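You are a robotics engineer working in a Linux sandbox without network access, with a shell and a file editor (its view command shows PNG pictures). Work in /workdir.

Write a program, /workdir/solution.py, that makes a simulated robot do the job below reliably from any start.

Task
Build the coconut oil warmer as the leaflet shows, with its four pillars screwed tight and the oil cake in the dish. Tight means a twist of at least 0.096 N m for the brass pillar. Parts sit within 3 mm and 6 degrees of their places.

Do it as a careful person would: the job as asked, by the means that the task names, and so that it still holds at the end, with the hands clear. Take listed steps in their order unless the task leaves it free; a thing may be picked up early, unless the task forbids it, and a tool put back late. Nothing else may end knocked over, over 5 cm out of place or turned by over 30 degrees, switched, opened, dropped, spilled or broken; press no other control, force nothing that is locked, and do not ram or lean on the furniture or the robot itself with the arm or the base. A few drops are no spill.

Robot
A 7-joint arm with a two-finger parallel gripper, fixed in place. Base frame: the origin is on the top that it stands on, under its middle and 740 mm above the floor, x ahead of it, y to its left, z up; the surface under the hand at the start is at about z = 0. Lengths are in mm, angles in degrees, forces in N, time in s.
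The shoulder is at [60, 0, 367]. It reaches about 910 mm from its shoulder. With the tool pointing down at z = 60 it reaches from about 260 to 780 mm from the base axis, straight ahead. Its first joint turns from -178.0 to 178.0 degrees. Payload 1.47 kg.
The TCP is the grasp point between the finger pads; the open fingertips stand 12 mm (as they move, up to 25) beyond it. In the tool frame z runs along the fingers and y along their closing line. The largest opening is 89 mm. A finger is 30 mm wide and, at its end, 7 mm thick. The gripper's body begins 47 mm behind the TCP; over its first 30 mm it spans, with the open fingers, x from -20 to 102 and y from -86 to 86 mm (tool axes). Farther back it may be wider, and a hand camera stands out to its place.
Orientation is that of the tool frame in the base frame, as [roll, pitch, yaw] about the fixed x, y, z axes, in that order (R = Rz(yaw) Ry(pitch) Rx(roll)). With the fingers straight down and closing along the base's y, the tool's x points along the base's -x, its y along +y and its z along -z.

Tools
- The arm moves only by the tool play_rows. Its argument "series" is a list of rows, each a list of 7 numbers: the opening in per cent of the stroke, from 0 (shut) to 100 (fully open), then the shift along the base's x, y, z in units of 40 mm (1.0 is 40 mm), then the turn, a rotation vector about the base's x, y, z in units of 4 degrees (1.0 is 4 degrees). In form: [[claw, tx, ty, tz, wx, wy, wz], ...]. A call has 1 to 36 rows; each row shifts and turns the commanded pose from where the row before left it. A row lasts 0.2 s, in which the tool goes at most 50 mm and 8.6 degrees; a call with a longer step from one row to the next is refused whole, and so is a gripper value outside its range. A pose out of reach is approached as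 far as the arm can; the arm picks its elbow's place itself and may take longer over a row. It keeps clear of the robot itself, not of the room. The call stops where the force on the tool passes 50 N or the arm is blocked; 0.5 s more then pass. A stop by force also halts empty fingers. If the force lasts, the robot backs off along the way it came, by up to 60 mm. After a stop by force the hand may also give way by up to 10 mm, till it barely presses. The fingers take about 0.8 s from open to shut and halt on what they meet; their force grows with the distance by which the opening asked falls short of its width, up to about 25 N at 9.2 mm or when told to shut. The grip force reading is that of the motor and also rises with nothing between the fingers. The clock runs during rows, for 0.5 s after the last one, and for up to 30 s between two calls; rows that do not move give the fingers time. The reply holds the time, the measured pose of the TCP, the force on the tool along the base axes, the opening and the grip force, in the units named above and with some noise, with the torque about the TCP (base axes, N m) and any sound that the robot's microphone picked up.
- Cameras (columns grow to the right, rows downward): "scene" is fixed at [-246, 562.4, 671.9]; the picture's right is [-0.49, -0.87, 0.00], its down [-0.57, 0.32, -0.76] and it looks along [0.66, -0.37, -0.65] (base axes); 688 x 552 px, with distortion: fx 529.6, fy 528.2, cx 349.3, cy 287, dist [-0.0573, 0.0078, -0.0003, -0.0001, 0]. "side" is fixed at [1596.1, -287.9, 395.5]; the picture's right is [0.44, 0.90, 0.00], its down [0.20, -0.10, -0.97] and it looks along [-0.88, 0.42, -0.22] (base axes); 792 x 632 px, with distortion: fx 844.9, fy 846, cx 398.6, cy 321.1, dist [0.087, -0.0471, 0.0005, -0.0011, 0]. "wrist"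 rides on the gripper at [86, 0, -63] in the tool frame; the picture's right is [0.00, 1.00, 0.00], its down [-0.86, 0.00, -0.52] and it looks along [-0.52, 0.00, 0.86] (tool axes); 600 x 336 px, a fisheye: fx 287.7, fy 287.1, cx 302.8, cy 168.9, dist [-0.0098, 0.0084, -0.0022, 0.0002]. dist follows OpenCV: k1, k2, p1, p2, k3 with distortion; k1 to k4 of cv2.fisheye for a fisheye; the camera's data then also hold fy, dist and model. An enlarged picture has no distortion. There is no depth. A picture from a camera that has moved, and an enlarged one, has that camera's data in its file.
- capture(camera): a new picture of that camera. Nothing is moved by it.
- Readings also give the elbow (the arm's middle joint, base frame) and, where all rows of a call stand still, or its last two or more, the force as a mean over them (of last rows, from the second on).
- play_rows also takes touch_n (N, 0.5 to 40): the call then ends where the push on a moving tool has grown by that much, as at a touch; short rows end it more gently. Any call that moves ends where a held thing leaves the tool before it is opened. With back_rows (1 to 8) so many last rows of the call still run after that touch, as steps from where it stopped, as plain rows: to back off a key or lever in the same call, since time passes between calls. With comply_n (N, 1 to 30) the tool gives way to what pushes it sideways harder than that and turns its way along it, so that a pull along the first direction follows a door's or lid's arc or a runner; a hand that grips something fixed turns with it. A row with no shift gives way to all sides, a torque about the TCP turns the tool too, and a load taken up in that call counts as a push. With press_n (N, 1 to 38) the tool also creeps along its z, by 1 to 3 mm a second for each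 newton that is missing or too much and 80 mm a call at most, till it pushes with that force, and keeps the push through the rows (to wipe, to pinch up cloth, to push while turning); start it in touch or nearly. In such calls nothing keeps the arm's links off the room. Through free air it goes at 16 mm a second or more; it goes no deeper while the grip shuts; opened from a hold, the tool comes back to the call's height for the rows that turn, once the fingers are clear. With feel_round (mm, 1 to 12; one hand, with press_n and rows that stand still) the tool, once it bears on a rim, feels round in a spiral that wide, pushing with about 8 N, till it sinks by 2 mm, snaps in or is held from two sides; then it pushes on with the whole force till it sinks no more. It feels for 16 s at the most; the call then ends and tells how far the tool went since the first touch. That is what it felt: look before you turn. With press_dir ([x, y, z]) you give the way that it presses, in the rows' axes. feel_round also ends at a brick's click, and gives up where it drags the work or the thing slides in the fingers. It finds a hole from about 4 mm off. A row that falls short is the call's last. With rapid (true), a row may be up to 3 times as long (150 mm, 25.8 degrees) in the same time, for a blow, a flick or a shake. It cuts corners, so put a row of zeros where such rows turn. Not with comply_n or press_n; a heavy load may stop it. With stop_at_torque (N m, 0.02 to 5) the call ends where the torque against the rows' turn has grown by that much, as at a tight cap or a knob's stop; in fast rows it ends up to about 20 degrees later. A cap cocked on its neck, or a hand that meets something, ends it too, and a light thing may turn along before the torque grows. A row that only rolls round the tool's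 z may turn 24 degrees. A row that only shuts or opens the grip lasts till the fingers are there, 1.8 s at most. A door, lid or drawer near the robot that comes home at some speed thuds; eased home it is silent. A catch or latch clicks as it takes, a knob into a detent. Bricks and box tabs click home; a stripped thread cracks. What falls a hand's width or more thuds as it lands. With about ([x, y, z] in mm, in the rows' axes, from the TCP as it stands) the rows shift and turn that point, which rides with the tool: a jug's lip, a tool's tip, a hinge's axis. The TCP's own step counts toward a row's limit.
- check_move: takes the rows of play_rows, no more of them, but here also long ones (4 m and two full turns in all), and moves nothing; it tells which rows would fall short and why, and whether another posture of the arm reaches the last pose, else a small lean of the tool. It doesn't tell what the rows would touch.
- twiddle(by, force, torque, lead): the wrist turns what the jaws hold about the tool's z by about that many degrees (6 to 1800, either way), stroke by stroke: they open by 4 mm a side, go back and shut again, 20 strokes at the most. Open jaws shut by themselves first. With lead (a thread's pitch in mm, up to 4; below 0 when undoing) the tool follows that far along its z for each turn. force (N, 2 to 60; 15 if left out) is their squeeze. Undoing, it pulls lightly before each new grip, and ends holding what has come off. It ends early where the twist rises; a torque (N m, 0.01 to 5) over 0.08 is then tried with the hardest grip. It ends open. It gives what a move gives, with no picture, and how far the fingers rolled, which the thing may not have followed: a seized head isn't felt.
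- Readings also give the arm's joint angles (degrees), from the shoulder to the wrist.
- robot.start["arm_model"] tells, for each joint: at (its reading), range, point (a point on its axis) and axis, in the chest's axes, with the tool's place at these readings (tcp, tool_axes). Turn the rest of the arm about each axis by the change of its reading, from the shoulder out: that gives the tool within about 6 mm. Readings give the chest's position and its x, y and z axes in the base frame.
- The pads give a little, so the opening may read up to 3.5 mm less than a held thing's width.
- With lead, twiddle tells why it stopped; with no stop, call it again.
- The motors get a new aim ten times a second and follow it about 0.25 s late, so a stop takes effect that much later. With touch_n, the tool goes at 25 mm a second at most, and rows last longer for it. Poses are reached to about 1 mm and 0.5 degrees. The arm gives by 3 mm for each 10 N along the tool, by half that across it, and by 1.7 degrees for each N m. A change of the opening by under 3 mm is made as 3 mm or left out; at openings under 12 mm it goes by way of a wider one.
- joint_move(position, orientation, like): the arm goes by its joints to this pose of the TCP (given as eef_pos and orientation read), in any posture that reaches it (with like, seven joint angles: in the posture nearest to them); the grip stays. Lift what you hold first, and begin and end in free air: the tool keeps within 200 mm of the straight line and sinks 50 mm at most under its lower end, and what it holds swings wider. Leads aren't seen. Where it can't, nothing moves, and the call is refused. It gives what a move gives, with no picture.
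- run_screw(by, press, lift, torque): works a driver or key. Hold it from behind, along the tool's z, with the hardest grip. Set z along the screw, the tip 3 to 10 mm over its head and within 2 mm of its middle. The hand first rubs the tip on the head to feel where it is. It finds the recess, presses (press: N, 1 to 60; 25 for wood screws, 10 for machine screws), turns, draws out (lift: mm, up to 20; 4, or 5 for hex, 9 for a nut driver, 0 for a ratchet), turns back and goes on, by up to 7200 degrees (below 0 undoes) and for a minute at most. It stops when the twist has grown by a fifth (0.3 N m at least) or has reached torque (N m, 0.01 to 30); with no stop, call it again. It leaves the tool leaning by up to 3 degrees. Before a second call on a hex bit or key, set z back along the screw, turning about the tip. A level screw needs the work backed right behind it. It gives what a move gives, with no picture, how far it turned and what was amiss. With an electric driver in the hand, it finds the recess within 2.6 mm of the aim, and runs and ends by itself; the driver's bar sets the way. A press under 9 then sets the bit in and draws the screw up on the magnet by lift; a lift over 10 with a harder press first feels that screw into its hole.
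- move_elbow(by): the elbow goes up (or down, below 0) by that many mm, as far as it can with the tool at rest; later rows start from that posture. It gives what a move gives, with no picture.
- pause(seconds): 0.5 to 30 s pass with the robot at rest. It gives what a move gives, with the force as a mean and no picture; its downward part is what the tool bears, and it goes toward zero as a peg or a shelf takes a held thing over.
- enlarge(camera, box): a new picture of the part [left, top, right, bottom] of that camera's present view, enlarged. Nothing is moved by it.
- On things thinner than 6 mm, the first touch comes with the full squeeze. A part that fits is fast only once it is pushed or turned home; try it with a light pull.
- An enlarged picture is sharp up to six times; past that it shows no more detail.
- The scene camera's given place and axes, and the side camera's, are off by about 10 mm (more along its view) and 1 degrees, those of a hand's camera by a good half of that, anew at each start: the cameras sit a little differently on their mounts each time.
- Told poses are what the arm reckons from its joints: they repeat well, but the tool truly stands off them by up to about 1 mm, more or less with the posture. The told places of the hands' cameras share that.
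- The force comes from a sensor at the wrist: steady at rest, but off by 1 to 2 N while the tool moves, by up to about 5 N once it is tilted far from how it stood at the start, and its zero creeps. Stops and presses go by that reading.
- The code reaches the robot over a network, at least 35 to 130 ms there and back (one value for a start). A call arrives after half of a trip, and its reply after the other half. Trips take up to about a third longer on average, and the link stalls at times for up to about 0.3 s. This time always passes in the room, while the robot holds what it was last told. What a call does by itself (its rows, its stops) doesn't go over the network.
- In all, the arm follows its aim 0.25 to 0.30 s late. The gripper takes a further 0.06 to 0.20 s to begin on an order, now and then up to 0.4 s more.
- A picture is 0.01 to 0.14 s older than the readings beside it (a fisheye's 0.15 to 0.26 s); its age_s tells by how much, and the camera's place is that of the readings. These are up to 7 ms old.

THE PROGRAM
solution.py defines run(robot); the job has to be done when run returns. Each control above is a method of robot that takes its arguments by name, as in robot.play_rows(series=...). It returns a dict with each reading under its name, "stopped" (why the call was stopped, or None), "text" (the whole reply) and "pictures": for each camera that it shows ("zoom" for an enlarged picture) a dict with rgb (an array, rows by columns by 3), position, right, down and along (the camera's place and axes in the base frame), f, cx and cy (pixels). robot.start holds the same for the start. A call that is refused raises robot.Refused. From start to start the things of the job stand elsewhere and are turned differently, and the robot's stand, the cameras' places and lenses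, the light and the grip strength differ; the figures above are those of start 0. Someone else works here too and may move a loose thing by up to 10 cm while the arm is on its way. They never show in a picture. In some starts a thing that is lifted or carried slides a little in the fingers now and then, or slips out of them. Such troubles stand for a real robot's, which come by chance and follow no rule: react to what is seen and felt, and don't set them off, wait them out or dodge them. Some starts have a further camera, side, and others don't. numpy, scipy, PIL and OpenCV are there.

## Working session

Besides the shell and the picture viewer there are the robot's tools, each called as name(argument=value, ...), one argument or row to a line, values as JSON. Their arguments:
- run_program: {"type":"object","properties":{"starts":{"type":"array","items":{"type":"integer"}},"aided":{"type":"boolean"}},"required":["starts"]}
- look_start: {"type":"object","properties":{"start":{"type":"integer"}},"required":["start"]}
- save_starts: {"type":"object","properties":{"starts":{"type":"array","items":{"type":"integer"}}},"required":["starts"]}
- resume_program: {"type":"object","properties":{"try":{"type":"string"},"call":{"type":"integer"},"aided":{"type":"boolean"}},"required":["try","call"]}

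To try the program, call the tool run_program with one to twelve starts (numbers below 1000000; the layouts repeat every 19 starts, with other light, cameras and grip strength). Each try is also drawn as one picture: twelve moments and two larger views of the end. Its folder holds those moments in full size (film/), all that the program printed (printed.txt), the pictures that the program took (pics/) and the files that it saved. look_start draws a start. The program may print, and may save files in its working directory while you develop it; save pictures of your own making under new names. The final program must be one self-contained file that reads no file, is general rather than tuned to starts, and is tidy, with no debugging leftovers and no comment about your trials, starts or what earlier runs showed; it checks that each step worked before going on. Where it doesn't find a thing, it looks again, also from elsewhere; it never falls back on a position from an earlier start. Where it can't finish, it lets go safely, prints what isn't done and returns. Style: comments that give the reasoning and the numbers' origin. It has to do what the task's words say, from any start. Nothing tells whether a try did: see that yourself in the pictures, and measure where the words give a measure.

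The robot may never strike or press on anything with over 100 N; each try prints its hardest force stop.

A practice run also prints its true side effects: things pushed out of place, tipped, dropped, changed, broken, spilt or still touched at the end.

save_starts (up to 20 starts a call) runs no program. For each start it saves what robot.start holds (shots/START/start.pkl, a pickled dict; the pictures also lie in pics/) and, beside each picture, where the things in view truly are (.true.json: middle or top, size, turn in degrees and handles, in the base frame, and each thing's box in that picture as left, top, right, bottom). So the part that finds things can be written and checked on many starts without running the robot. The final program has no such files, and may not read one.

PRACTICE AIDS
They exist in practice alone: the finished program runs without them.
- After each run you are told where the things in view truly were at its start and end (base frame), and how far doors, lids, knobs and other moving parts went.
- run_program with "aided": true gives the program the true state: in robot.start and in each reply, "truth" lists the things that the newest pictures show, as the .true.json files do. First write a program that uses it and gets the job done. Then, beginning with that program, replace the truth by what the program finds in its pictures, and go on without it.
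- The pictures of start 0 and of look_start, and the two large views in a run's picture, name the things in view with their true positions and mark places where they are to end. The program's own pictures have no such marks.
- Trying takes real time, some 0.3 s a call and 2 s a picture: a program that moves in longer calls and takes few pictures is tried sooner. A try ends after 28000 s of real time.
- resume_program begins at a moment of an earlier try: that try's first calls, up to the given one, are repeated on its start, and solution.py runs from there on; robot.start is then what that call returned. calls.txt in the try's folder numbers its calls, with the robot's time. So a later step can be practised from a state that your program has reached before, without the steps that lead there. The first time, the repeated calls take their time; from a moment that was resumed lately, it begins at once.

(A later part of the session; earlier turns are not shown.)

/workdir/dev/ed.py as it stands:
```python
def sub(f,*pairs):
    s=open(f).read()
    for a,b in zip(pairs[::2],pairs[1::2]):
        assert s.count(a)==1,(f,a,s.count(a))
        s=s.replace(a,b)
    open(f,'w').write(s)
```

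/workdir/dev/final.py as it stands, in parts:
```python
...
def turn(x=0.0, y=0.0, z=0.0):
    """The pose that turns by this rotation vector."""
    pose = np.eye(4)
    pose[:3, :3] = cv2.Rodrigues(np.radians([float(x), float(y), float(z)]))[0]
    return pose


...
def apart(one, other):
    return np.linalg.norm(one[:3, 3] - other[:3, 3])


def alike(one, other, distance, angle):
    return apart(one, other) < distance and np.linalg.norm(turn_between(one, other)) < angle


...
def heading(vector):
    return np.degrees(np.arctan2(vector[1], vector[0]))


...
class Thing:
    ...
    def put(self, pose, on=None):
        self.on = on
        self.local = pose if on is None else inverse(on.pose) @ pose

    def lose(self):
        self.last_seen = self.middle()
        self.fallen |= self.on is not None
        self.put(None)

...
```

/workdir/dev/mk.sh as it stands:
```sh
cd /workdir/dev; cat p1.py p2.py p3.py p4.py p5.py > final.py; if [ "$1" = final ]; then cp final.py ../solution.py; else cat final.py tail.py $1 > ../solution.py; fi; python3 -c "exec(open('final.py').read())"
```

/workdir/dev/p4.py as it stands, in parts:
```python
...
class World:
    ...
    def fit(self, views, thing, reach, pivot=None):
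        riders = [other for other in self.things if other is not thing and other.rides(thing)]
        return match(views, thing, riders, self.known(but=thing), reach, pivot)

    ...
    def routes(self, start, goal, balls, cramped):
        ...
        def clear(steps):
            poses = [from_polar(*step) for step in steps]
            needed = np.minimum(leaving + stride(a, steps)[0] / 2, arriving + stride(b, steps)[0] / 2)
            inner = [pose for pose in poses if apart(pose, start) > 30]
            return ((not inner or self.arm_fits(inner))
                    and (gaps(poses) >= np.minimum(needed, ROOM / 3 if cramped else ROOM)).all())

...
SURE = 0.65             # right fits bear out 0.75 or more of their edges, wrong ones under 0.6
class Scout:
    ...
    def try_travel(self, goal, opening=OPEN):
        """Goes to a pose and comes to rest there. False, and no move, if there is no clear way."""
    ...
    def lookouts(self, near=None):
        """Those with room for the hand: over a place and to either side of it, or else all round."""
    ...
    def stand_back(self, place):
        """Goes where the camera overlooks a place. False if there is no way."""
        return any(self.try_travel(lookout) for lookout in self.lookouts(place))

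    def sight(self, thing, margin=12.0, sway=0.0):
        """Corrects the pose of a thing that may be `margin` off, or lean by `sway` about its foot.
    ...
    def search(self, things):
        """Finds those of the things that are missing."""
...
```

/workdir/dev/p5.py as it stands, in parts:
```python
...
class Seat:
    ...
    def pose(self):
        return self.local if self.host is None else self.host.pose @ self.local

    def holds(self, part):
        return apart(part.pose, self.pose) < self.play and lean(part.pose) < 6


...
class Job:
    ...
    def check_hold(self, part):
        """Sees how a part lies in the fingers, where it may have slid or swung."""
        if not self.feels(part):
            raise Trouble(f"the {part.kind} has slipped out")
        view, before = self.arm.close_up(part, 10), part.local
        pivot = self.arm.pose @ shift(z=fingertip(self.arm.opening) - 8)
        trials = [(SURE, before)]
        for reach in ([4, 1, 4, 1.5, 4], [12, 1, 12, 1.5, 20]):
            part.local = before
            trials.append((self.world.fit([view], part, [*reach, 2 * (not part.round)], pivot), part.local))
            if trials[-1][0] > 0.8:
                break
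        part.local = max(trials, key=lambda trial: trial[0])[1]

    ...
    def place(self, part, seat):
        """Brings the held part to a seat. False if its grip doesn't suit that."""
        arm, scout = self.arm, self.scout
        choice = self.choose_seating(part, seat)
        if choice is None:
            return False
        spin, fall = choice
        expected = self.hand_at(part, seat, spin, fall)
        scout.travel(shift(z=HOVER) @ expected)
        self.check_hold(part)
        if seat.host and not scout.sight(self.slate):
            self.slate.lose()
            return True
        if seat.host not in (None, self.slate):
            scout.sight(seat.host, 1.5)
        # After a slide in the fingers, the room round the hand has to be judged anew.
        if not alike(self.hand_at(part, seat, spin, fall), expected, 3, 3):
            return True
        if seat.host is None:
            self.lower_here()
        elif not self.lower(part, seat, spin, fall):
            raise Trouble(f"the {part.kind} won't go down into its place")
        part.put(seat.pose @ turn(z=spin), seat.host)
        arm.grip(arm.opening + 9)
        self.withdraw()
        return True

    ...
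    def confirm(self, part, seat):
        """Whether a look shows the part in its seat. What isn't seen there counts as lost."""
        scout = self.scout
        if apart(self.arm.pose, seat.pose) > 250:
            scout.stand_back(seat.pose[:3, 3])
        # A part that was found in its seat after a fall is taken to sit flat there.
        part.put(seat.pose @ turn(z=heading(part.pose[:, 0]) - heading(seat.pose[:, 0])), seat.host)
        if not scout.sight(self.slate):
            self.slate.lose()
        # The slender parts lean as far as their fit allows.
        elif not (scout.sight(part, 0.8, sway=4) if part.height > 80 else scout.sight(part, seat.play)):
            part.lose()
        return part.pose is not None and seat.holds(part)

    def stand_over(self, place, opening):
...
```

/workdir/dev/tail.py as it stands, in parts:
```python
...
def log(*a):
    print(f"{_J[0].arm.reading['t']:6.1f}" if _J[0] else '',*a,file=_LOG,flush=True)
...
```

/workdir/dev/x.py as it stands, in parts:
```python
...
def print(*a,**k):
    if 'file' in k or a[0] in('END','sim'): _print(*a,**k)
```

```bash
cd /workdir/dev && awk '$1>700 && $1<770' ../runs/030_start43/log.txt | cut -c1-420; python3 - <<'E'
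from ed import sub
sub('p4.py','inner = [pose for pose in poses if apart(pose, start) > 30]','inner = [pose for pose in poses if not alike(pose, start, 30, 15)]')
sub('p5.py','''        trials = [(SURE, before)]
        for reach in ([4, 1, 4, 1.5, 4], [12, 1, 12, 1.5, 20]):
            part.local = before
            trials.append((self.world.fit([view], part, [*reach, 2 * (not part.round)], pivot), part.local))
            if trials[-1][0] > 0.8:
                break
''','''        trials = [(SURE - 0.05, before)]
        # Seen end-on, a part fits a false tilt about as well, so a freer fit has to be clearly better.
        for doubt, slide, swing in ((0, 1, 1), (0.04, 4, 4), (0.08, 12, 20)):
            part.local = before
            reach = [slide, 1, slide, min(swing / 2, 1.5), swing, 2 * (not part.round)]
            trials.append((self.world.fit([view], part, reach, pivot) - doubt, part.local))
            if doubt and trials[-1][0] > 0.76:
                break
''','''        if seat.host not in (None, self.slate):
            scout.sight(seat.host, 1.5)
''','','''        scout = self.scout
        if apart(self.arm.pose, seat.pose) > 250:
            scout.stand_back(seat.pose[:3, 3])
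        # A part that was found in its seat after a fall is taken to sit flat there.
        part.put(seat.pose @ turn(z=heading(part.pose[:, 0]) - heading(seat.pose[:, 0])), seat.host)
        if not scout.sight(self.slate):
            self.slate.lose()
        # The slender parts lean as far as their fit allows.
        elif not (scout.sight(part, 0.8, sway=4) if part.height > 80 else scout.sight(part, seat.play)):
            part.lose()
        return part.pose is not None and seat.holds(part)
''','''        scout, slate_seen = self.scout, False
        # A part that was found in its seat after a fall is taken to sit flat there.
        part.put(seat.pose @ turn(z=heading(part.pose[:, 0]) - heading(seat.pose[:, 0])), seat.host)
        # The slender parts lean as far as their fit allows, and show too little when seen end-on.
        margin, sway = (0.8, 4) if part.height > 80 else (seat.play, 0)
        here = [None] * int(apart(self.arm.pose, seat.pose) < 250)
        for lookout in here + scout.lookouts(seat.pose[:3, 3]):
            if (lookout is None or scout.try_travel(lookout)) and scout.sight(self.slate):
                slate_seen = True
                if scout.sight(part, margin, sway):
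                    return seat.holds(part)
        (part if slate_seen else self.slate).lose()
        return False
''')
E
sh mk.sh
```

```text
 714.9 #260 screw_down pillar [633.  37. 182.  -8.  -0.  -0.] w27.9 g0.1 e-18 (139s)
 714.9    #261 fit slate 0.84 d [0.17 0.1  0.  ] rot [ 0.    0.   -0.06] at [514.7 310.7   0. ] 
 714.9    #262 fit pillar 0.92 d [ 0.07 -0.07  0.  ] rot [ 0.14 -0.07 -0.  ] at [563.7 382.8  20. ] 
 714.9 #262 advance pillar DONE off [ 0.07 -0.07  0.  ] (3s)
 714.9 #263 choose_grasp cup [493.  12.  30.   0.  -0.  -0.] open 59.4 theta 0 out [ 0.  0. 45.] (1s)
 721.8    #268 fit cup 0.98 d [-0.35 -0.09  0.  ] rot [0. 0. 0.] at [542.6 101.3   0. ] 
 733.7    #276 fit cup HELD 0.98 d [ 0.07  0.49 -0.01] rot [-0.09 -0.2  -0.  ] at [542.8 100.9  45.6] 
 733.7 #276 pick cup [493.  12.  75.   0.   0.   0.] w43.2 g25.0 e-4 (21s)
 733.7 #277 choose_seating cup [568.  37.  50. -27.   1.   0.] fall 0  (0s)
 741.0    #282 fit cup HELD 0.94 d [ 0.08  0.01 -0.12] rot [-0.    0.07 -0.  ] at [516.2 338.9 100. ] 
 741.0    #283 fit slate 0.89 d [-0.09  0.17  0.  ] rot [ 0.    0.   -0.01] at [514.6 310.9   0. ] 
 747.2    #288 play_rows {'touch_n': 4} eef_pos: [515.1, 339.6, 52.5] | wrist_force: [-1.0, -0.6, 0.2] | width: 43.2 | stopped in row 5: TOUCH
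 748.9    #289 play_rows {'press_n': 8, 'feel_round': 3, 'press_dir': [0, 0, -1]} eef_pos: [513.9, 339.2, 48.2] | wrist_force: [-2.1, -2.6, 9.8] | width: 43.2 | the tool went since the first touch: [-1.2, -0.2, -4.1]
 766.2 #289 lower cup True off [-0.52 -0.35 -1.66] lean 0.5 F [-2.1, -2.6, 9.8] (46s)
```

run_program(
  starts=[52,53,54,55,56,57,58,59,60],
  aided=false,
)

```text
start 52: the program ran to its end; ended at 1091 s after 589 calls; force stops 0; side effects: none; picture: runs/031_start52/film.png
truly, at the start (base frame, mm): slate base middle [429.0, 196.0, 23.0], turned -45.0 degrees; candle cup middle [355.0, 407.0, 7.0], turned -32.0 degrees; tealight middle [280.0, 459.0, 9.0], turned -124.0 degrees; glass chimney middle [115.0, 425.0, 28.0], turned 47.0 degrees; top plate middle [219.0, 187.0, 16.0], turned 178.0 degrees; teal dish middle [654.0, 78.0, 21.0], turned -126.0 degrees; coconut oil cake middle [590.0, 426.0, 9.0], turned -1.0 degrees; teal lid middle [49.0, 289.0, 15.0], turned 150.0 degrees; round brush middle [676.0, 206.0, 69.0], turned -180.0 degrees; oil dipper middle [620.0, 206.0, 63.0], turned -180.0 degrees; brass pillar middle [732.0, 262.0, 50.0], turned -180.0 degrees; brass pillar middle [676.0, 262.0, 50.0], turned -180.0 degrees; brass pillar middle [620.0, 262.0, 50.0], turned -180.0 degrees; brass pillar middle [732.0, 206.0, 50.0], turned -180.0 degrees; plate rest middle [219.0, 187.0, 6.0], turned 178.0 degrees
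truly, at the end (base frame, mm): slate base middle [429.0, 195.0, 23.0], turned -45.0 degrees; candle cup middle [409.0, 216.0, 27.0], turned -57.0 degrees; tealight middle [410.0, 215.0, 35.0], turned -158.0 degrees; glass chimney middle [409.0, 215.0, 48.0], turned -8.0 degrees; top plate middle [408.0, 215.0, 102.0], turned 135.0 degrees; teal dish middle [409.0, 216.0, 117.0], turned -102.0 degrees; coconut oil cake middle [410.0, 215.0, 119.0], turned -8.0 degrees; teal lid middle [409.0, 216.0, 147.0], turned 85.0 degrees; round brush middle [509.0, 162.0, 84.0], turned -175.0 degrees; oil dipper middle [460.0, 114.0, 78.0], turned 180.0 degrees; brass pillar middle [474.0, 215.0, 65.0], turned -170.0 degrees; brass pillar middle [409.0, 150.0, 65.0], turned 154.0 degrees; brass pillar middle [344.0, 216.0, 65.0], turned 150.0 degrees; brass pillar middle [409.0, 280.0, 65.0], turned -152.0 degrees; parts block middle [676.0, 234.0, 11.0], turned -180.0 degrees; leaflet middle [446.0, -111.0, 133.0], turned -169.0 degrees
sim 1090.2 real 1488 elbow [ 90. 333.   1.  42.] MB 273

start 53: the program ran to its end; ended at 1131 s after 626 calls; force stops 0; side effects: none; picture: runs/031_start53/film.png
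truly, at the start (base frame, mm): slate base middle [488.0, 249.0, 23.0], turned -90.0 degrees; candle cup middle [405.0, 446.0, 7.0], turned 168.0 degrees; tealight middle [340.0, 127.0, 9.0], turned -142.0 degrees; glass chimney middle [288.0, 416.0, 28.0], turned 71.0 degrees; top plate middle [264.0, 251.0, 16.0], turned 169.0 degrees; teal dish middle [599.0, 512.0, 21.0], turned 85.0 degrees; coconut oil cake middle [634.0, 190.0, 9.0], turned -109.0 degrees; teal lid middle [115.0, 302.0, 15.0], turned -146.0 degrees; round brush middle [712.0, 275.0, 69.0], turned -166.0 degrees; oil dipper middle [658.0, 262.0, 63.0], turned -166.0 degrees; brass pillar middle [753.0, 343.0, 50.0], turned -166.0 degrees; brass pillar middle [699.0, 330.0, 50.0], turned -166.0 degrees; brass pillar middle [644.0, 316.0, 50.0], turned -166.0 degrees; brass pillar middle [767.0, 289.0, 50.0], turned -166.0 degrees; plate rest middle [264.0, 251.0, 6.0], turned 169.0 degrees
truly, at the end (base frame, mm): slate base middle [486.0, 249.0, 23.0], turned -90.0 degrees; candle cup middle [487.0, 278.0, 27.0], turned 128.0 degrees; tealight middle [487.0, 278.0, 35.0], turned -152.0 degrees; glass chimney middle [487.0, 277.0, 48.0], turned 21.0 degrees; top plate middle [487.0, 277.0, 102.0], turned 90.0 degrees; teal dish middle [487.0, 278.0, 117.0], turned 74.0 degrees; coconut oil cake middle [487.0, 278.0, 119.0], turned -96.0 degrees; teal lid middle [488.0, 278.0, 147.0], turned 163.0 degrees; round brush middle [520.0, 169.0, 84.0], turned -171.0 degrees; oil dipper middle [452.0, 169.0, 78.0], turned -171.0 degrees; brass pillar middle [532.0, 230.0, 65.0], turned -173.0 degrees; brass pillar middle [440.0, 231.0, 65.0], turned 165.0 degrees; brass pillar middle [441.0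, 323.0, 65.0], turned 154.0 degrees; brass pillar middle [533.0, 322.0, 65.0], turned -149.0 degrees; leaflet middle [382.0, -70.0, 133.0], turned -178.0 degrees; parts block middle [706.0, 303.0, 11.0], turned -166.0 degrees
sim 1130.5 real 1535 elbow [ 90. 225.   1.  42.] MB 272

start 54: the program ran to its end; ended at 1173 s after 640 calls; force stops 0; side effects: none; picture: runs/031_start54/film.png
truly, at the start (base frame, mm): slate base middle [511.0, 126.0, 23.0], turned 95.0 degrees; candle cup middle [337.0, 188.0, 7.0], turned 116.0 degrees; tealight middle [528.0, -45.0, 9.0], turned -83.0 degrees; glass chimney middle [204.0, 271.0, 28.0], turned -70.0 degrees; top plate middle [326.0, -23.0, 16.0], turned 158.0 degrees; teal dish middle [775.0, -108.0, 21.0], turned -15.0 degrees; coconut oil cake middle [629.0, 334.0, 9.0], turned 159.0 degrees; teal lid middle [173.0, -66.0, 15.0], turned 170.0 degrees; round brush middle [714.0, 103.0, 69.0], turned 180.0 degrees; oil dipper middle [658.0, 103.0, 63.0], turned 180.0 degrees; brass pillar middle [770.0, 158.0, 50.0], turned 180.0 degrees; brass pillar middle [714.0, 159.0, 50.0], turned 180.0 degrees; brass pillar middle [658.0, 159.0, 50.0], turned 180.0 degrees; brass pillar middle [770.0, 102.0, 50.0], turned 180.0 degrees; parts block middle [714.0, 131.0, 11.0], turned 180.0 degrees; plate rest middle [326.0, -23.0, 6.0], turned 158.0 degrees
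truly, at the end (base frame, mm): slate base middle [510.0, 126.0, 23.0], turned 95.0 degrees; candle cup middle [512.0, 98.0, 27.0], turned 91.0 degrees; tealight middle [512.0, 98.0, 35.0], turned -68.0 degrees; glass chimney middle [512.0, 98.0, 48.0], turned -115.0 degrees; top plate middle [512.0, 99.0, 102.0], turned -175.0 degrees; teal dish middle [511.0, 99.0, 117.0], turned 9.0 degrees; coconut oil cake middle [511.0, 98.0, 119.0], turned 152.0 degrees; teal lid middle [511.0, 99.0, 147.0], turned -146.0 degrees; round brush middle [470.0, 203.0, 84.0], turned -165.0 degrees; oil dipper middle [537.0, 208.0, 78.0], turned -166.0 degrees; brass pillar middle [463.0, 140.0, 65.0], turned -179.0 degrees; brass pillar middle [554.0, 148.0, 65.0], turned 120.0 degrees; brass pillar middle [562.0, 56.0, 65.0], turned 121.0 degrees; brass pillar middle [470.0, 48.0, 65.0], turned 173.0 degrees
268 advance pillar the pillar won't go down into its place
sim 1171.7 real 1599 elbow [ 95. 308.   2.  35.] MB 272

start 55: the program ran to its end; ended at 1114 s after 611 calls; force stops 0; side effects: none; picture: runs/031_start55/film.png
truly, at the start (base frame, mm): slate base middle [388.0, -167.0, 23.0], turned -154.0 degrees; candle cup middle [631.0, -111.0, 7.0], turned -44.0 degrees; tealight middle [466.0, 11.0, 9.0], turned 24.0 degrees; glass chimney middle [326.0, 256.0, 28.0], turned -151.0 degrees; top plate middle [220.0, 31.0, 16.0], turned 145.0 degrees; teal dish middle [713.0, -284.0, 21.0], turned -110.0 degrees; coconut oil cake middle [812.0, -183.0, 9.0], turned 114.0 degrees; teal lid middle [368.0, 81.0, 15.0], turned -168.0 degrees; round brush middle [520.0, -376.0, 69.0], turned 149.0 degrees; oil dipper middle [473.0, -347.0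, 63.0], turned 149.0 degrees; brass pillar middle [597.0, -357.0, 50.0], turned 149.0 degrees; brass pillar middle [550.0, -328.0, 50.0], turned 149.0 degrees; brass pillar middle [502.0, -299.0, 50.0], turned 149.0 degrees; brass pillar middle [568.0, -405.0, 50.0], turned 149.0 degrees; plate rest middle [220.0, 31.0, 6.0], turned 145.0 degrees
truly, at the end (base frame, mm): slate base middle [379.0, -155.0, 23.0], turned -154.0 degrees; candle cup middle [404.0, -142.0, 27.0], turned -88.0 degrees; tealight middle [403.0, -142.0, 35.0], turned 32.0 degrees; glass chimney middle [404.0, -142.0, 48.0], turned 115.0 degrees; top plate middle [403.0, -143.0, 102.0], turned 116.0 degrees; teal dish middle [403.0, -142.0, 117.0], turned -104.0 degrees; coconut oil cake middle [404.0, -141.0, 119.0], turned -100.0 degrees; teal lid middle [403.0, -142.0, 147.0], turned 157.0 degrees; round brush middle [321.0, -221.0, 84.0], turned 146.0 degrees; oil dipper middle [292.0, -160.0, 78.0], turned 156.0 degrees; brass pillar middle [383.0, -205.0, 65.0], turned 171.0 degrees; brass pillar middle [343.0, -122.0, 65.0], turned 106.0 degrees; brass pillar middle [425.0, -82.0, 65.0], turned 102.0 degrees; brass pillar middle [465.0, -165.0, 65.0], turned 175.0 degrees; leaflet middle [261.0, -421.0, 133.0], turned 126.0 degrees; parts block middle [535.0, -352.0, 11.0], turned 149.0 degrees
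sim 1113.4 real 1508 elbow [110. 182.   6.  53.] MB 272

start 56: the program ran to its end; ended at 1232 s after 647 calls; force stops 0; side effects: none; picture: runs/031_start56/film.png
truly, at the start (base frame, mm): slate base middle [465.0, 282.0, 23.0], turned 179.0 degrees; candle cup middle [457.0, 151.0, 7.0], turned 157.0 degrees; tealight middle [276.0, 372.0, 9.0], turned 139.0 degrees; glass chimney middle [442.0, 486.0, 28.0], turned -155.0 degrees; top plate middle [215.0, 239.0, 16.0], turned 179.0 degrees; teal dish middle [722.0, 501.0, 21.0], turned -78.0 degrees; coconut oil cake middle [679.0, 5.0, 9.0], turned -31.0 degrees; teal lid middle [330.0, 478.0, 15.0], turned 140.0 degrees; round brush middle [699.0, 258.0, 69.0], turned -163.0 degrees; oil dipper middle [646.0, 241.0, 63.0], turned -163.0 degrees; brass pillar middle [736.0, 327.0, 50.0], turned -163.0 degrees; brass pillar middle [683.0, 311.0, 50.0], turned -163.0 degrees; brass pillar middle [629.0, 295.0, 50.0], turned -163.0 degrees; brass pillar middle [753.0, 274.0, 50.0], turned -163.0 degrees; leaflet middle [405.0, -25.0, 133.0], turned 178.0 degrees; plate rest middle [215.0, 239.0, 6.0], turned 179.0 degrees
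truly, at the end (base frame, mm): slate base middle [465.0, 282.0, 23.0], turned 179.0 degrees; candle cup middle [493.0, 281.0, 27.0], turned -174.0 degrees; tealight middle [492.0, 282.0, 35.0], turned 96.0 degrees; glass chimney middle [493.0, 282.0, 48.0], turned 165.0 degrees; top plate middle [494.0, 281.0, 102.0], turned 89.0 degrees; teal dish middle [495.0, 280.0, 117.0], turned -78.0 degrees; coconut oil cake middle [495.0, 280.0, 119.0], turned 28.0 degrees; teal lid middle [494.0, 281.0, 147.0], turned 114.0 degrees; round brush middle [384.0, 249.0, 84.0], turned -151.0 degrees; oil dipper middle [386.0, 317.0, 78.0], turned -141.0 degrees; brass pillar middle [446.0, 236.0, 65.0], turned -179.0 degrees; brass pillar middle [448.0, 328.0, 65.0], turned 171.0 degrees; brass pillar middle [540.0, 326.0, 65.0], turned 139.0 degrees; brass pillar middle [538.0, 234.0, 65.0], turned -157.0 degrees; leaflet middle [405.0, -25.0, 133.0], turned 178.0 degrees
1065 pick lid the fingers closed to 0.0 mm on the lid
sim 1230.7 real 1666 elbow [ 95. 141.   4.  42.] MB 272

start 57: the program ran to its end; ended at 1154 s after 630 calls; force stops 0; side effects: none; picture: runs/031_start57/film.png
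truly, at the start (base frame, mm): slate base middle [425.0, 219.0, 23.0], turned -92.0 degrees; candle cup middle [275.0, 182.0, 7.0], turned 93.0 degrees; tealight middle [553.0, 68.0, 9.0], turned 138.0 degrees; glass chimney middle [842.0, 289.0, 28.0], turned 140.0 degrees; top plate middle [632.0, 302.0, 16.0], turned 3.0 degrees; teal dish middle [268.0, -6.0, 21.0], turned 129.0 degrees; coconut oil cake middle [43.0, 372.0, 9.0], turned -141.0 degrees; teal lid middle [707.0, 434.0, 15.0], turned -36.0 degrees; round brush middle [180.0, 341.0, 69.0], turned 19.0 degrees; oil dipper middle [233.0, 359.0, 63.0], turned 19.0 degrees; brass pillar middle [144.0, 270.0, 50.0], turned 19.0 degrees; brass pillar middle [197.0, 288.0, 50.0], turned 19.0 degrees; brass pillar middle [251.0, 306.0, 50.0], turned 19.0 degrees; brass pillar middle [127.0, 323.0, 50.0], turned 19.0 degrees; plate rest middle [632.0, 302.0, 6.0], turned 3.0 degrees; leaflet middle [336.0, 528.0, 133.0], turned 2.0 degrees
truly, at the end (base frame, mm): slate base middle [425.0, 219.0, 23.0], turned -92.0 degrees; candle cup middle [426.0, 247.0, 27.0], turned 61.0 degrees; tealight middle [426.0, 248.0, 35.0], turned 144.0 degrees; glass chimney middle [427.0, 247.0, 48.0], turned 158.0 degrees; top plate middle [426.0, 247.0, 102.0], turned -2.0 degrees; teal dish middle [427.0, 248.0, 117.0], turned 167.0 degrees; coconut oil cake middle [427.0, 247.0, 119.0], turned 157.0 degrees; teal lid middle [427.0, 248.0, 147.0], turned -38.0 degrees; round brush middle [456.0, 138.0, 84.0], turned -32.0 degrees; oil dipper middle [389.0, 140.0, 78.0], turned -22.0 degrees; brass pillar middle [471.0, 199.0, 65.0], turned -97.0 degrees; brass pillar middle [379.0, 202.0, 65.0], turned -67.0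 degrees; brass pillar middle [382.0, 294.0, 65.0], turned -22.0 degrees; brass pillar middle [474.0, 291.0, 65.0], turned -2.0 degrees; plate rest middle [632.0, 302.0, 6.0], turned 3.0 degrees
sim 1153.4 real 1563 elbow [ 98. 537.   7.  38.] MB 273

start 58: the program ran to its end; ended at 1161 s after 646 calls; force stops 0; side effects: none; picture: runs/031_start58/film.png
truly, at the start (base frame, mm): slate base middle [356.0, 236.0, 23.0], turned 178.0 degrees; candle cup middle [224.0, 366.0, 7.0], turned 15.0 degrees; tealight middle [394.0, 407.0, 9.0], turned 130.0 degrees; glass chimney middle [413.0, 48.0, 28.0], turned -33.0 degrees; top plate middle [205.0, 65.0, 16.0], turned 177.0 degrees; teal dish middle [829.0, 229.0, 21.0], turned 90.0 degrees; coconut oil cake middle [527.0, 436.0, 9.0], turned -22.0 degrees; teal lid middle [148.0, 296.0, 15.0], turned 172.0 degrees; round brush middle [586.0, 89.0, 69.0], turned -176.0 degrees; oil dipper middle [530.0, 85.0, 63.0], turned -176.0 degrees; brass pillar middle [638.0, 149.0, 50.0], turned -176.0 degrees; brass pillar middle [582.0, 145.0, 50.0], turned -176.0 degrees; brass pillar middle [526.0, 141.0, 50.0], turned -176.0 degrees; brass pillar middle [642.0, 93.0, 50.0], turned -176.0 degrees; parts block middle [584.0, 117.0, 11.0], turned -176.0 degrees; plate rest middle [205.0, 65.0, 6.0], turned 177.0 degrees
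truly, at the end (base frame, mm): slate base middle [356.0, 235.0, 23.0], turned 178.0 degrees; candle cup middle [384.0, 235.0, 27.0], turned -37.0 degrees; tealight middle [384.0, 235.0, 35.0], turned 96.0 degrees; glass chimney middle [384.0, 234.0, 48.0], turned -15.0 degrees; top plate middle [383.0, 235.0, 102.0], turned 178.0 degrees; teal dish middle [383.0, 235.0, 117.0], turned 108.0 degrees; coconut oil cake middle [384.0, 236.0, 119.0], turned -32.0 degrees; teal lid middle [383.0, 235.0, 147.0], turned 131.0 degrees; round brush middle [274.0, 204.0, 84.0], turned -142.0 degrees; oil dipper middle [277.0, 272.0, 78.0], turned -132.0 degrees; brass pillar middle [337.0, 190.0, 65.0], turned -155.0 degrees; brass pillar middle [340.0, 282.0, 65.0], turned 179.0 degrees; brass pillar middle [432.0, 279.0, 65.0], turned 153.0 degrees; brass pillar middle [429.0, 187.0, 65.0], turned -156.0 degrees
887 pick dish the fingers closed to 0.0 mm on the dish
sim 1160.2 real 1565 elbow [ 73. 255.   1.  42.] MB 272

start 59: the program ran to its end; ended at 1134 s after 645 calls; force stops 0; side effects: none; picture: runs/031_start59/film.png
truly, at the start (base frame, mm): slate base middle [433.0, 284.0, 23.0], turned 73.0 degrees; candle cup middle [283.0, 296.0, 7.0], turned 178.0 degrees; tealight middle [437.0, 77.0, 9.0], turned -176.0 degrees; glass chimney middle [47.0, 314.0, 28.0], turned -177.0 degrees; top plate middle [220.0, 59.0, 16.0], turned -179.0 degrees; teal dish middle [845.0, 174.0, 21.0], turned -46.0 degrees; coconut oil cake middle [690.0, 6.0, 9.0], turned 54.0 degrees; teal lid middle [178.0, 281.0, 15.0], turned -149.0 degrees; round brush middle [666.0, 211.0, 69.0], turned 159.0 degrees; oil dipper middle [613.0, 231.0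, 63.0], turned 159.0 degrees; brass pillar middle [738.0, 244.0, 50.0], turned 159.0 degrees; brass pillar middle [686.0, 264.0, 50.0], turned 159.0 degrees; brass pillar middle [633.0, 284.0, 50.0], turned 159.0 degrees; brass pillar middle [718.0, 191.0, 50.0], turned 159.0 degrees; leaflet middle [463.0, -145.0, 133.0], turned 177.0 degrees; plate rest middle [220.0, 59.0, 6.0], turned -179.0 degrees
truly, at the end (base frame, mm): slate base middle [433.0, 284.0, 23.0], turned 73.0 degrees; candle cup middle [424.0, 258.0, 27.0], turned -169.0 degrees; tealight middle [423.0, 258.0, 35.0], turned -131.0 degrees; glass chimney middle [425.0, 257.0, 48.0], turned 146.0 degrees; top plate middle [425.0, 257.0, 102.0], turned -107.0 degrees; teal dish middle [425.0, 257.0, 117.0], turned -22.0 degrees; coconut oil cake middle [424.0, 258.0, 119.0], turned 88.0 degrees; teal lid middle [424.0, 258.0, 147.0], turned 174.0 degrees; round brush middle [423.0, 371.0, 84.0], turned -177.0 degrees; oil dipper middle [488.0, 351.0, 78.0], turned 173.0 degrees; brass pillar middle [394.0, 315.0, 65.0], turned -177.0 degrees; brass pillar middle [482.0, 288.0, 65.0], turned 168.0 degrees; brass pillar middle [456.0, 200.0, 65.0], turned 143.0 degrees; brass pillar middle [368.0, 227.0, 65.0], turned -168.0 degrees
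sim 1133.3 real 1542 elbow [ 81. 260.   3. 112.] MB 272

start 60: the program ran to its end; ended at 1144 s after 603 calls; force stops 0; side effects: none; picture: runs/031_start60/film.png
truly, at the start (base frame, mm): slate base middle [422.0, 105.0, 23.0], turned -173.0 degrees; candle cup middle [443.0, 367.0, 7.0], turned 109.0 degrees; tealight middle [221.0, 248.0, 9.0], turned -178.0 degrees; glass chimney middle [296.0, 322.0, 28.0], turned 160.0 degrees; top plate middle [210.0, 136.0, 16.0], turned -172.0 degrees; teal dish middle [688.0, 119.0, 21.0], turned 81.0 degrees; coconut oil cake middle [831.0, 177.0, 9.0], turned -130.0 degrees; teal lid middle [192.0, -4.0, 15.0], turned -151.0 degrees; round brush middle [595.0, 265.0, 69.0], turned -161.0 degrees; oil dipper middle [542.0, 247.0, 63.0], turned -161.0 degrees; brass pillar middle [630.0, 337.0, 50.0], turned -161.0 degrees; brass pillar middle [577.0, 318.0, 50.0], turned -161.0 degrees; brass pillar middle [524.0, 300.0, 50.0], turned -161.0 degrees; brass pillar middle [648.0, 284.0, 50.0], turned -161.0 degrees; leaflet middle [492.0, -167.0, 133.0], turned 168.0 degrees; parts block middle [586.0, 292.0, 11.0], turned -161.0 degrees
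truly, at the end (base frame, mm): slate base middle [421.0, 105.0, 23.0], turned -173.0 degrees; candle cup middle [449.0, 108.0, 27.0], turned 86.0 degrees; tealight middle [448.0, 108.0, 35.0], turned 140.0 degrees; glass chimney middle [449.0, 108.0, 48.0], turned 116.0 degrees; top plate middle [448.0, 108.0, 102.0], turned -173.0 degrees; teal dish middle [447.0, 108.0, 117.0], turned 88.0 degrees; coconut oil cake middle [446.0, 109.0, 119.0], turned -123.0 degrees; teal lid middle [446.0, 107.0, 147.0], turned -135.0 degrees; round brush middle [345.0, 62.0, 84.0], turned -173.0 degrees; oil dipper middle [337.0, 129.0, 78.0], turned -164.0 degrees; brass pillar middle [408.0, 57.0, 65.0], turned 171.0 degrees; brass pillar middle [398.0, 148.0, 65.0], turned 156.0 degrees; brass pillar middle [489.0, 159.0, 65.0], turned 133.0 degrees; brass pillar middle [500.0, 68.0, 65.0], turned -171.0 degrees; leaflet middle [492.0, -167.0, 133.0], turned 168.0 degrees; parts block middle [586.0, 292.0, 11.0], turned -161.0 degrees
sim 1142.5 real 1513 elbow [ 91. 233.   0.  39.] MB 272
```

```bash
cd /workdir/runs; ls 031_start60; grep "fit slate" 031_start55/log.txt | awk '{print $1,$5,$(NF-3),$(NF-2),$(NF-1),$NF}' | tr '\n' ';' | cut -c1-1500; echo; awk '$1>240 && $1<300' 031_start54/log.txt | cut -c1-330; grep ELBOW 031_start59/log.txt | cut -c1-200; grep "DONE\|lower" 031_start60/log.txt | tail -22 | cut -c1-160
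```

```text
calls.txt
film
film.png
fits.pkl
log.txt
pics
printed.txt
solution.py
states.pkl
12.5 0.29 387.1 -172.6 0. ];12.5 0.87 386.8 -172.5 0. ];86.2 0.85 386.2 -166.8 0. ];99.3 0.84 386.2 -166.8 0. ];102.5 0.84 386.1 -166.9 0. ];208.8 0.79 386.3 -167.4 0. ];239.4 0.88 386. -167.4 0. ];252.7 0.88 385.9 -167.1 0. ];255.9 0.87 386. -167.1 0. ];381.0 0.87 377.2 -155.7 0. ];402.9 0.91 [ 377. -156. 0.];418.5 0.91 376.8 -155.6 0. ];421.8 0.89 376.7 -155.8 0. ];529.8 0.86 377.1 -156.2 0. ];557.2 0.89 376.8 -155.9 0. ];573.0 0.88 376.9 -155.5 0. ];576.2 0.88 376.8 -155.9 0. ];684.3 0.85 377.1 -156.1 0. ];711.7 0.90 377. -155.9 0. ];725.2 0.87 376.8 -156. 0. ];752.2 0.86 376.6 -156.1 0. ];765.4 0.83 376.9 -156. 0. ];795.0 0.83 376.8 -155.8 0. ];809.7 0.81 376.9 -155.9 0. ];836.1 0.83 377.4 -156.2 0. ];853.0 0.76 377.2 -156.2 0. ];880.2 0.84 377.2 -156.2 0. ];894.5 0.86 377. -155.9 0. ];934.9 0.62 377.7 -155.4 0. ];949.3 0.66 377.6 -155.9 0. ];967.3 0.87 377.1 -155.7 0. ];982.1 0.81 377.3 -155.5 0. ];1003.2 0.82 377.1 -155.7 0. ];1018.0 0.84 377.5 -155.5 0. ];1041.3 0.71 377.2 -156.2 0. ];1060.3 0.75 377.4 -156. 0. ];1081.6 0.76 377.4 -155.9 0. ];1097.8 0.76 377.1 -155.9 0. ];1105.3 0.81 376.9 -156. 0. ];1109.4 0.81 376.9 -156. 0. ];1113.4 0.81 376.9 -156.1 0. ];

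 241.6    #116 fit pillar HELD 0.93 d [ 1.36 -0.12 -0.42] rot [ 0.24  0.54 -0.  ] at [715.2 159.2  50.2] 
 241.6    #116 fit pillar HELD 0.93 d [ 1.37 -0.12 -0.42] rot [ 0.24  0.54 -0.  ] at [715.2 159.2  50.2] 
 241.6 #116 pick pillar [674.  14. 119.  40.  -0.   0.] w17.7 g27.9 e0 (28s)
 241.6 #117 choose_seating pillar [517.  17.  92.   2.  -0.  -0.] fall 0  (0s)
 248.5    #122 fit pillar HELD 0.97 d [-0.03  0.03 -0.07] rot [-0.05 -0.07 -0.  ] at [555.3 149.1 103.8] 
 248.5    #122 fit pillar HELD 0.97 d [-0.03  0.03 -0.07] rot [-0.05 -0.08  0.  ] at [555.3 149.1 103.8] 
 248.5    #123 fit slate 0.91 d [-0.01 -0.3   0.  ] rot [0.   0.   0.11] at [511.4 126.9   0. ] 
 257.0    #131 play_rows {'touch_n': 4} eef_pos: [554.5, 148.7, 102.2] | wrist_force: [3.4, 0.7, -0.4] | width: 17.7 | stopped in row 3: TOUCH
 258.2    #132 play_rows {'press_n': 8, 'feel_round': 3, 'press_dir': [0, 0, -1]} eef_pos: [554.1, 148.4, 102.0] | wrist_force: [0.9, -0.1, 1.0] | width: 17.7 | the tool went since the first touch: [-0.5, -0.3, -0.1] | stopped in row 5: it sank and bears again, or is held from two sides; the commanded pose is now the measured on
 267.5 #132 lower pillar False off [1.42 0.75 9.81] lean 1.2 F [0.9, -0.1, 1.0] (28s)
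 267.5 #132 advance TROUBLE the pillar won't go down into its place
 269.1    #134 play_rows {'touch_n': 8} eef_pos: [554.0, 148.0, 102.7] | wrist_force: [0.3, -0.2, -1.2] | width: 17.7 | stopped in row 2: TOUCH
 270.2 #134 recover [517.  17. 103.   2.   1.  -0.] w17.7 g27.8 e9 (5s)
 270.2 #135 choose_seating pillar [517.  17.  92. -27.  -0.  -0.] fall 0  (0s)
 273.8    #139 fit pillar HELD 0.41 d [-0.09  0.25  1.45] rot [-0.22  1.65  0.  ] at [555.8 148.3 102. ] 
 273.8    #139 fit pillar HELD 0.49 d [2.75 0.1  1.9 ] rot [ 0.9  -5.17 -0.  ] at [558.7 147.9 101.5] lean 5
 273.8    #139 fit pillar HELD 0.92 d [-1.09  0.25  9.59] rot [-0.3  -0.49  0.  ] at [554.9 148.4  93.9] 
 273.8    #140 fit slate 0.94 d [-0.2  -0.11  0.  ] rot [ 0.    0.   -0.03] at [511.2 126.8   0. ] 
 273.8 #141 choose_seating pillar [517.  17. 102. -27.   0.  -0.] fall 0  (1s)
 277.6    #145 fit pillar HELD 0.94 d [-0.04 -0.    0.03] rot [-0.    0.01  0.  ] at [555.6 149.1 103.7] 
 277.6    #145 fit pillar HELD 0.94 d [-0.04 -0.    0.03] rot [-0.    0.01  0.  ] at [555.6 149.1 103.7] 
 277.6    #146 fit slate 0.93 d [-0.12  0.19  0.  ] rot [ 0.    0.   -0.02] at [511.1 127.    0. ] 
 283.6    #151 play_rows {'touch_n': 4} eef_pos: [554.8, 148.5, 102.4] | wrist_force: [0.9, 0.0, -2.4] | width: 17.7 | stopped in row 8: TOUCH
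 285.7 #151 lower pillar True off [ 0.48 -0.25  0.57] lean 0.2 F [0.9, 0.0, -2.4] (11s)
 291.5    #156 fit slate 0.94 d [ 0.51 -0.06  0.  ] rot [0.   0.   0.09] at [511.6 126.9   0. ] 
 291.5    #157 fit pillar 0.94 d [-0.2   0.02  0.  ] rot [ 0.17  0.25 -0.  ] at [555.6 148.9  24. ] 
 294.9    #162 fit slate 0.94 d [-0.29  0.14  0.  ] rot [0. 0. 0.] at [511.3 127.1   0. ] 
 425.1    #205 ELBOW twiddle 81 [ 66.  26. -37. 132.  31.  31. 175.] [455. 200. 101.]
 878.9    #423 ELBOW play_rows 19 [ 46.   8.   0. 148.  67.  -5. -58.] [424. 256. 167.]
 881.1    #424 ELBOW play_rows 14 [ 38.  11.   9. 144.  83.  -6. -74.] [423. 256. 154.]
 882.5    #425 ELBOW play_rows 13 [ 37.  11.  10. 143.  88.  -6. -78.] [424. 256. 155.]
 883.5    #426 ELBOW play_rows 24 [  46.   15.    0.  137.  112.   -5. -102.] [424. 256. 142.]
 886.3    #427 ELBOW play_rows 24 [  46.   15.    0.  137.  112.   -5. -102.] [424. 257. 142.]
 887.5    #428 ELBOW play_rows 14 [ 39.   8.   9. 147.  83.  -6. -73.] [414. 249. 164.]
 700.0 #254 advance pillar DONE off [0.07 0.25 0.  ] (4s)
 737.6 #280 lower cup True off [0.17 0.48 0.08] lean 0.1 F [-0.2, -0.1, 0.3] (13s)
 743.5 #286 advance cup DONE off [-0.44  0.15  0.  ] (4s)
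 783.9 #317 lower tealight True off [ 0.6  -0.15  1.52] lean 0.1 F [-0.1, 0.0, 0.0] (14s)
 790.0 #323 advance tealight DONE off [-0.43 -0.59  0.  ] (5s)
 831.4 #354 lower chimney True off [ 0.17  0.34 -0.35] lean 0.1 F [-0.1, 0.0, 0.7] (18s)
 837.5 #360 advance chimney DONE off [-0.18  0.03  0.  ] (4s)
 873.9 #387 lower plate True off [ 0.14 -0.13  0.54] lean 0.1 F [0.6, -0.1, -2.3] (13s)
 879.8 #393 advance plate DONE off [-0.83 -0.16  0.  ] (4s)
 916.0 #420 lower dish True off [ 0.14  0.08 -0.08] lean 0.2 F [-0.6, -0.2, 1.0] (15s)
 922.3 #426 advance dish DONE off [-0.38  0.22  0.  ] (4s)
 965.0 #458 lower cake True off [ 0.4  -0.47 21.34] lean 0.1 F [-0.1, 0.3, 0.1] (14s)
 992.2 #481 advance cake DONE off [-0.7   0.85  0.  ] (4s)
1028.0 #509 lower lid True off [ 0.5   0.68 -0.76] lean 0.2 F [-0.5, -0.3, 1.1] (13s)
1034.1 #515 advance lid DONE off [-0.39 -0.49  0.  ] (5s)
1072.3 #543 lower dipper True off [ 0.28 -0.34 -0.23] lean 0.1 F [-0.2, -0.1, 0.8] (14s)
1078.4 #549 advance dipper DONE off [ 0.01 -0.16  0.  ] (5s)
1120.0 #579 lower brush True off [0.52 0.66 0.27] lean 0.4 F [0.3, -0.1, 0.9] (15s)
1125.8 #585 advance brush DONE off [-0.26  0.32  0.  ] (4s)
1133.8 #593 advance lid DONE off [-0.87 -0.72  0.  ] (7s)
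1138.0 #598 advance dipper DONE off [-0.1  -0.33  0.  ] (8s)
1142.5 #603 advance brush DONE off [-0.83  0.13  0.  ] (8s)
```

```bash
cd /workdir/runs && awk '$1>250 && $1<385' 031_start55/log.txt | cut -c1-520; echo; grep -h twiddle 031_start5[2-7]/log.txt | grep -v ELBOW | sed 's/.*eef_pos/eef_pos/' | cut -c1-330 | head -24
```

```text
 252.7    #130 fit slate 0.88 d [-0.12  0.24  0.  ] rot [ 0.    0.   -0.06] at [ 385.9 -167.1    0. ] 
 252.7    #131 fit pillar 0.91 d [-0.35  0.05  0.  ] rot [-0.17  0.1   0.  ] at [ 349.6 -133.2   24. ] 
 255.9    #136 fit slate 0.87 d [0.13 0.06 0.  ] rot [0. 0. 0.] at [ 386.  -167.1    0. ] 
 261.7    #140 twiddle {'by': 1800, 'force': 15, 'torque': 0.16, 'lead': 1} eef_pos: [342.1, -122.8, 105.3] | wrist_force: [0.4, 0.0, -0.2] | width: 48.1 | fingers rolled: 878.0 | strokes: 6
 321.3    #141 twiddle {'by': 1800, 'force': 15, 'torque': 0.16, 'lead': 1} eef_pos: [341.9, -122.1, 103.0] | wrist_force: [0.1, 0.3, -0.4] | width: 28.1 | fingers rolled: 618.0 | strokes: 6 | stopped: the twist at the wrist rose to the torque asked for
 381.0 #144 screw_down pillar [308. -24. 183.   3.  -1.  -0.] w28.1 g0.0 e-21 (138s)
 381.0    #145 fit slate 0.87 d [-8.82 11.34  0.  ] rot [0.   0.   0.38] at [ 377.2 -155.7    0. ] 
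 381.0    #146 fit pillar 0.91 d [-0.24 -0.    0.  ] rot [-0.16  0.02  0.  ] at [ 340.8 -122.1   20. ] 
 381.0 #146 advance pillar DONE off [-0.24 -0.    0.  ] (3s)
 381.0 #147 choose_grasp pillar [532. -34.  74.  70.  -0.  -0.] open 34 theta 0 out [ 0.  0. 45.] (1s)

eef_pos: [475.0, 214.9, 101.7] | wrist_force: [-0.3, 0.3, 0.2] | width: 28.0 | fingers rolled: 1100.0 | strokes: 7
eef_pos: [474.1, 214.1, 101.9] | wrist_force: [-0.4, -0.3, 0.0] | width: 28.0 | fingers rolled: 311.0 | strokes: 4 | stopped: the twist at the wrist rose to the torque asked for
eef_pos: [408.6, 150.1, 102.1] | wrist_force: [-0.3, 0.1, -0.3] | width: 28.0 | fingers rolled: 1100.0 | strokes: 7
eef_pos: [408.6, 149.8, 101.2] | wrist_force: [-0.3, -0.2, -0.1] | width: 28.0 | fingers rolled: 324.0 | strokes: 4 | stopped: the twist at the wrist rose to the torque asked for
eef_pos: [344.4, 215.0, 101.5] | wrist_force: [-0.1, -0.5, -0.4] | width: 28.0 | fingers rolled: 1100.0 | strokes: 7
eef_pos: [343.9, 215.4, 100.6] | wrist_force: [-0.2, -0.3, -0.2] | width: 28.0 | fingers rolled: 311.0 | strokes: 4 | stopped: the twist at the wrist rose to the torque asked for
eef_pos: [409.4, 279.7, 101.8] | wrist_force: [-0.5, -0.2, -0.2] | width: 28.0 | fingers rolled: 1100.0 | strokes: 7
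eef_pos: [409.6, 280.0, 101.3] | wrist_force: [-0.4, 0.0, -0.4] | width: 28.0 | fingers rolled: 321.0 | strokes: 4 | stopped: the twist at the wrist rose to the torque asked for
eef_pos: [533.7, 230.9, 101.7] | wrist_force: [0.4, -0.1, -0.2] | width: 28.1 | fingers rolled: 1100.0 | strokes: 7
eef_pos: [534.1, 231.2, 101.1] | wrist_force: [0.0, -0.1, -0.7] | width: 28.1 | fingers rolled: 311.0 | strokes: 4 | stopped: the twist at the wrist rose to the torque asked for
eef_pos: [440.8, 231.3, 103.1] | wrist_force: [0.0, -0.1, -0.4] | width: 28.1 | fingers rolled: 1100.0 | strokes: 7
eef_pos: [440.5, 230.6, 102.3] | wrist_force: [-0.5, 0.0, -0.2] | width: 28.1 | fingers rolled: 310.0 | strokes: 4 | stopped: the twist at the wrist rose to the torque asked for
eef_pos: [440.5, 323.3, 102.2] | wrist_force: [-0.8, 0.7, 0.0] | width: 28.1 | fingers rolled: 1090.0 | strokes: 7
eef_pos: [440.8, 324.2, 100.8] | wrist_force: [-0.6, 0.4, 0.1] | width: 28.1 | fingers rolled: 310.0 | strokes: 4 | stopped: the twist at the wrist rose to the torque asked for
eef_pos: [532.9, 322.7, 102.8] | wrist_force: [-0.7, 0.1, 0.1] | width: 28.1 | fingers rolled: 1080.0 | strokes: 7
eef_pos: [532.8, 322.8, 102.1] | wrist_force: [-0.9, 0.3, -0.3] | width: 28.1 | fingers rolled: 363.0 | strokes: 5 | stopped: the twist at the wrist rose to the torque asked for
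eef_pos: [462.6, 140.2, 102.1] | wrist_force: [-0.3, 0.1, -0.2] | width: 28.1 | fingers rolled: 1100.0 | strokes: 7
eef_pos: [463.2, 140.4, 100.5] | wrist_force: [0.0, 0.2, -0.3] | width: 28.1 | fingers rolled: 310.0 | strokes: 4 | stopped: the twist at the wrist rose to the torque asked for
eef_pos: [554.6, 148.1, 101.7] | wrist_force: [-0.3, -0.6, -0.2] | width: 28.1 | fingers rolled: 1070.0 | strokes: 7
eef_pos: [555.0, 148.2, 100.6] | wrist_force: [-0.3, -0.2, 0.4] | width: 28.1 | fingers rolled: 363.0 | strokes: 5 | stopped: the twist at the wrist rose to the torque asked for
eef_pos: [562.6, 56.3, 102.3] | wrist_force: [-0.2, -0.3, 0.4] | width: 28.1 | fingers rolled: 1100.0 | strokes: 7
eef_pos: [563.1, 56.9, 101.2] | wrist_force: [-0.2, 0.0, 0.0] | width: 28.1 | fingers rolled: 316.0 | strokes: 4 | stopped: the twist at the wrist rose to the torque asked for
eef_pos: [470.5, 48.6, 101.8] | wrist_force: [-0.3, 0.0, 0.2] | width: 28.1 | fingers rolled: 1100.0 | strokes: 7
eef_pos: [471.0, 49.0, 100.0] | wrist_force: [-0.2, 0.0, 0.3] | width: 28.1 | fingers rolled: 309.0 | strokes: 4 | stopped: the twist at the wrist rose to the torque asked for
```

```bash
cd /workdir/runs && python3 - <<'E'
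import re,glob,numpy as np
n=0
for p in sorted(glob.glob('0[23]*/log.txt')):
    if p[:3] in ('026','027'): continue
    last=None
    for l in open(p):
        m=re.search(r'fit pillar [\d.]+ .*at \[(.*?)\]',l)
        if m: last=np.array(m[1].split(),float)
        m=re.search(r'twiddle \{.*eef_pos: \[(.*?)\].*width: ([\d.]+) \| fingers rolled: ([\d.]+) \| strokes: (\d+)(.*)',l)
        if m:
            n+=1; e=np.array(m[1].split(','),float); d=np.linalg.norm((e-last)[:2])
            if d>3 or float(m[2])>30 or (m[5] and 'rose to the torque' not in m[5]): print(p[:11],l.split()[1],round(d,1),m[2],m[3],m[4],'r',round(np.hypot(e[0]-60,e[1])),m[5][:100])
print(n)
E
grep -n "140 \|141 " 031_start55/calls.txt; grep ELBOW 031_start55/log.txt | head
```

```text
031_start55 #140 12.8 48.1 878.0 6 r 308 
031_start55 #141 13.5 28.1 618.0 6 r 307  | stopped: the twist at the wrist rose to the torque asked for
262
140:140 321.3 s twiddle
141:141 376.4 s twiddle
 108.3    #88 ELBOW twiddle 91 [ 20.  22. -49. 143.  37.  27. 170.] [ 390. -217.  104.]
 584.2    #250 ELBOW twiddle 110 [ 29.  29. -48. 134.  42.  32. 168.] [ 464. -165.  105.]
 820.8    #368 ELBOW play_rows 12 [  9.  16. -11. 168.  45.  23. -13.] [204.  -4.  32.]
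 987.9    #501 ELBOW play_rows -66 [-16.  22.  20. 153. -52.  10.  40.] [368.  81.  42.]
 991.7    #502 ELBOW play_rows -66 [-16.  22.  19. 153. -53.   9.  40.] [368.  81.  41.]
 992.4    #503 ELBOW play_rows -66 [-16.  22.  20. 154. -53.   9.  40.] [367.  81.  42.]
 993.2    #504 ELBOW play_rows -65 [-16.  22.  20. 153. -53.   9.  40.] [368.  82.  42.]
 994.4    #505 ELBOW pause -65 [-16.  22.  20. 153. -53.   9.  40.] [368.  82.  42.]
```

```bash
cd /workdir/dev && cat mkres.py; cat res.py | cut -c1-300; sed -n 84,92p ../runs/031_start55/calls.txt
```

```text
import sys,pickle,base64,zlib
S=pickle.load(open(f'/workdir/runs/{sys.argv[1]}/states.pkl','rb')); n=int(sys.argv[2]); print([(k,v['kind'],v['call']) for k,v in S.items()]); st=S[n]; print(st['kind'],'call',st['call'])
open('res.py','w').write(f'''
import base64,zlib
_ST=pickle.loads(zlib.decompress(base64.b64decode({base64.b64encode(zlib.compress(pickle.dumps(st)))!r})))
_i0=Job.__init__
def _i1(s,robot):
    robot.start=_ST['start']; _i0(s,robot); W=s.world; _N[0]=_ST['call']
    _K[0]=_ST.get('done',{n+1})
    for t,(on,loc,*lk) in zip(W.things,_ST['things']): t.on=None if on is None else W.hand if on==-1 else W.things[on]; t.local=loc; t.likely=lk[0] if lk else []
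    L=W['leaflet']
    if L.pose[2,2]>.8: L.put(L.pose@turn(x=90))
    W.table=_ST['table']; s.arm.mount=_ST['mount']; s.scout.calibrated=True; s.arm.act('pause',seconds=.5); s.arm.claw=100*s.arm.opening/OPEN
Job.__init__=_i1
def _prep(s):
    if s.world.held: s.arm.claw=0; s.recover()
    return True
Job.prepare=_prep
_steps=Job.steps
Job.steps=lambda s:_steps(s)[_ST.get('done',{n+1}):]
''')

import base64,zlib
_ST=pickle.loads(zlib.decompress(base64.b64decode(b'eJy9V3tYE1cW55HwVOtbVNRIu4p+EHk/LDpTUaOi7IqKrkoxJEMSCUlIJhJUEAUUdFbiOm5Xae3iq2jV2n5CxfI5WVxcXaVWtPr5qKaCD0QLKoK6RXZm7kwIgYTQtd4/MnfO/Z17fuf87mOSzdlRNMKBbpm4L8YRCeVyfF61I8ZJkSnEOGVIQXDMBZXKFBINnoD7xmJDFdpUVQY/UaRUI/xUrRyVCdVqYQaO9UlUIyKlQoOqtSIU345j
_i0=Job.__init__
def _i1(s,robot):
    robot.start=_ST['start']; _i0(s,robot); W=s.world; _N[0]=_ST['call']
    for t,(on,loc) in zip(W.things,_ST['things']): t.on=None if on is None else W.things[on]; t.local=loc
    L=W['leaflet']
    if L.pose[2,2]>.8: L.put(L.pose@turn(x=90))
    W.table=_ST['table']; s.arm.mount=_ST['mount']; s.scout.calibrated=True; s.arm.act('pause',seconds=.5); s.arm.claw=100*s.arm.opening/OPEN
Job.__init__=_i1
Job.prepare=lambda s:True
_steps=Job.steps
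Job.steps=lambda s:_steps(s)[10:]
84 102.5 s enlarge
85 103.6 s play_rows
86 107.5 s play_rows
87 108.3 s play_rows
88 169.7 s twiddle
89 204.2 s twiddle
90 205.8 s play_rows
91 207.7 s play_rows
92 208.8 s pause
```

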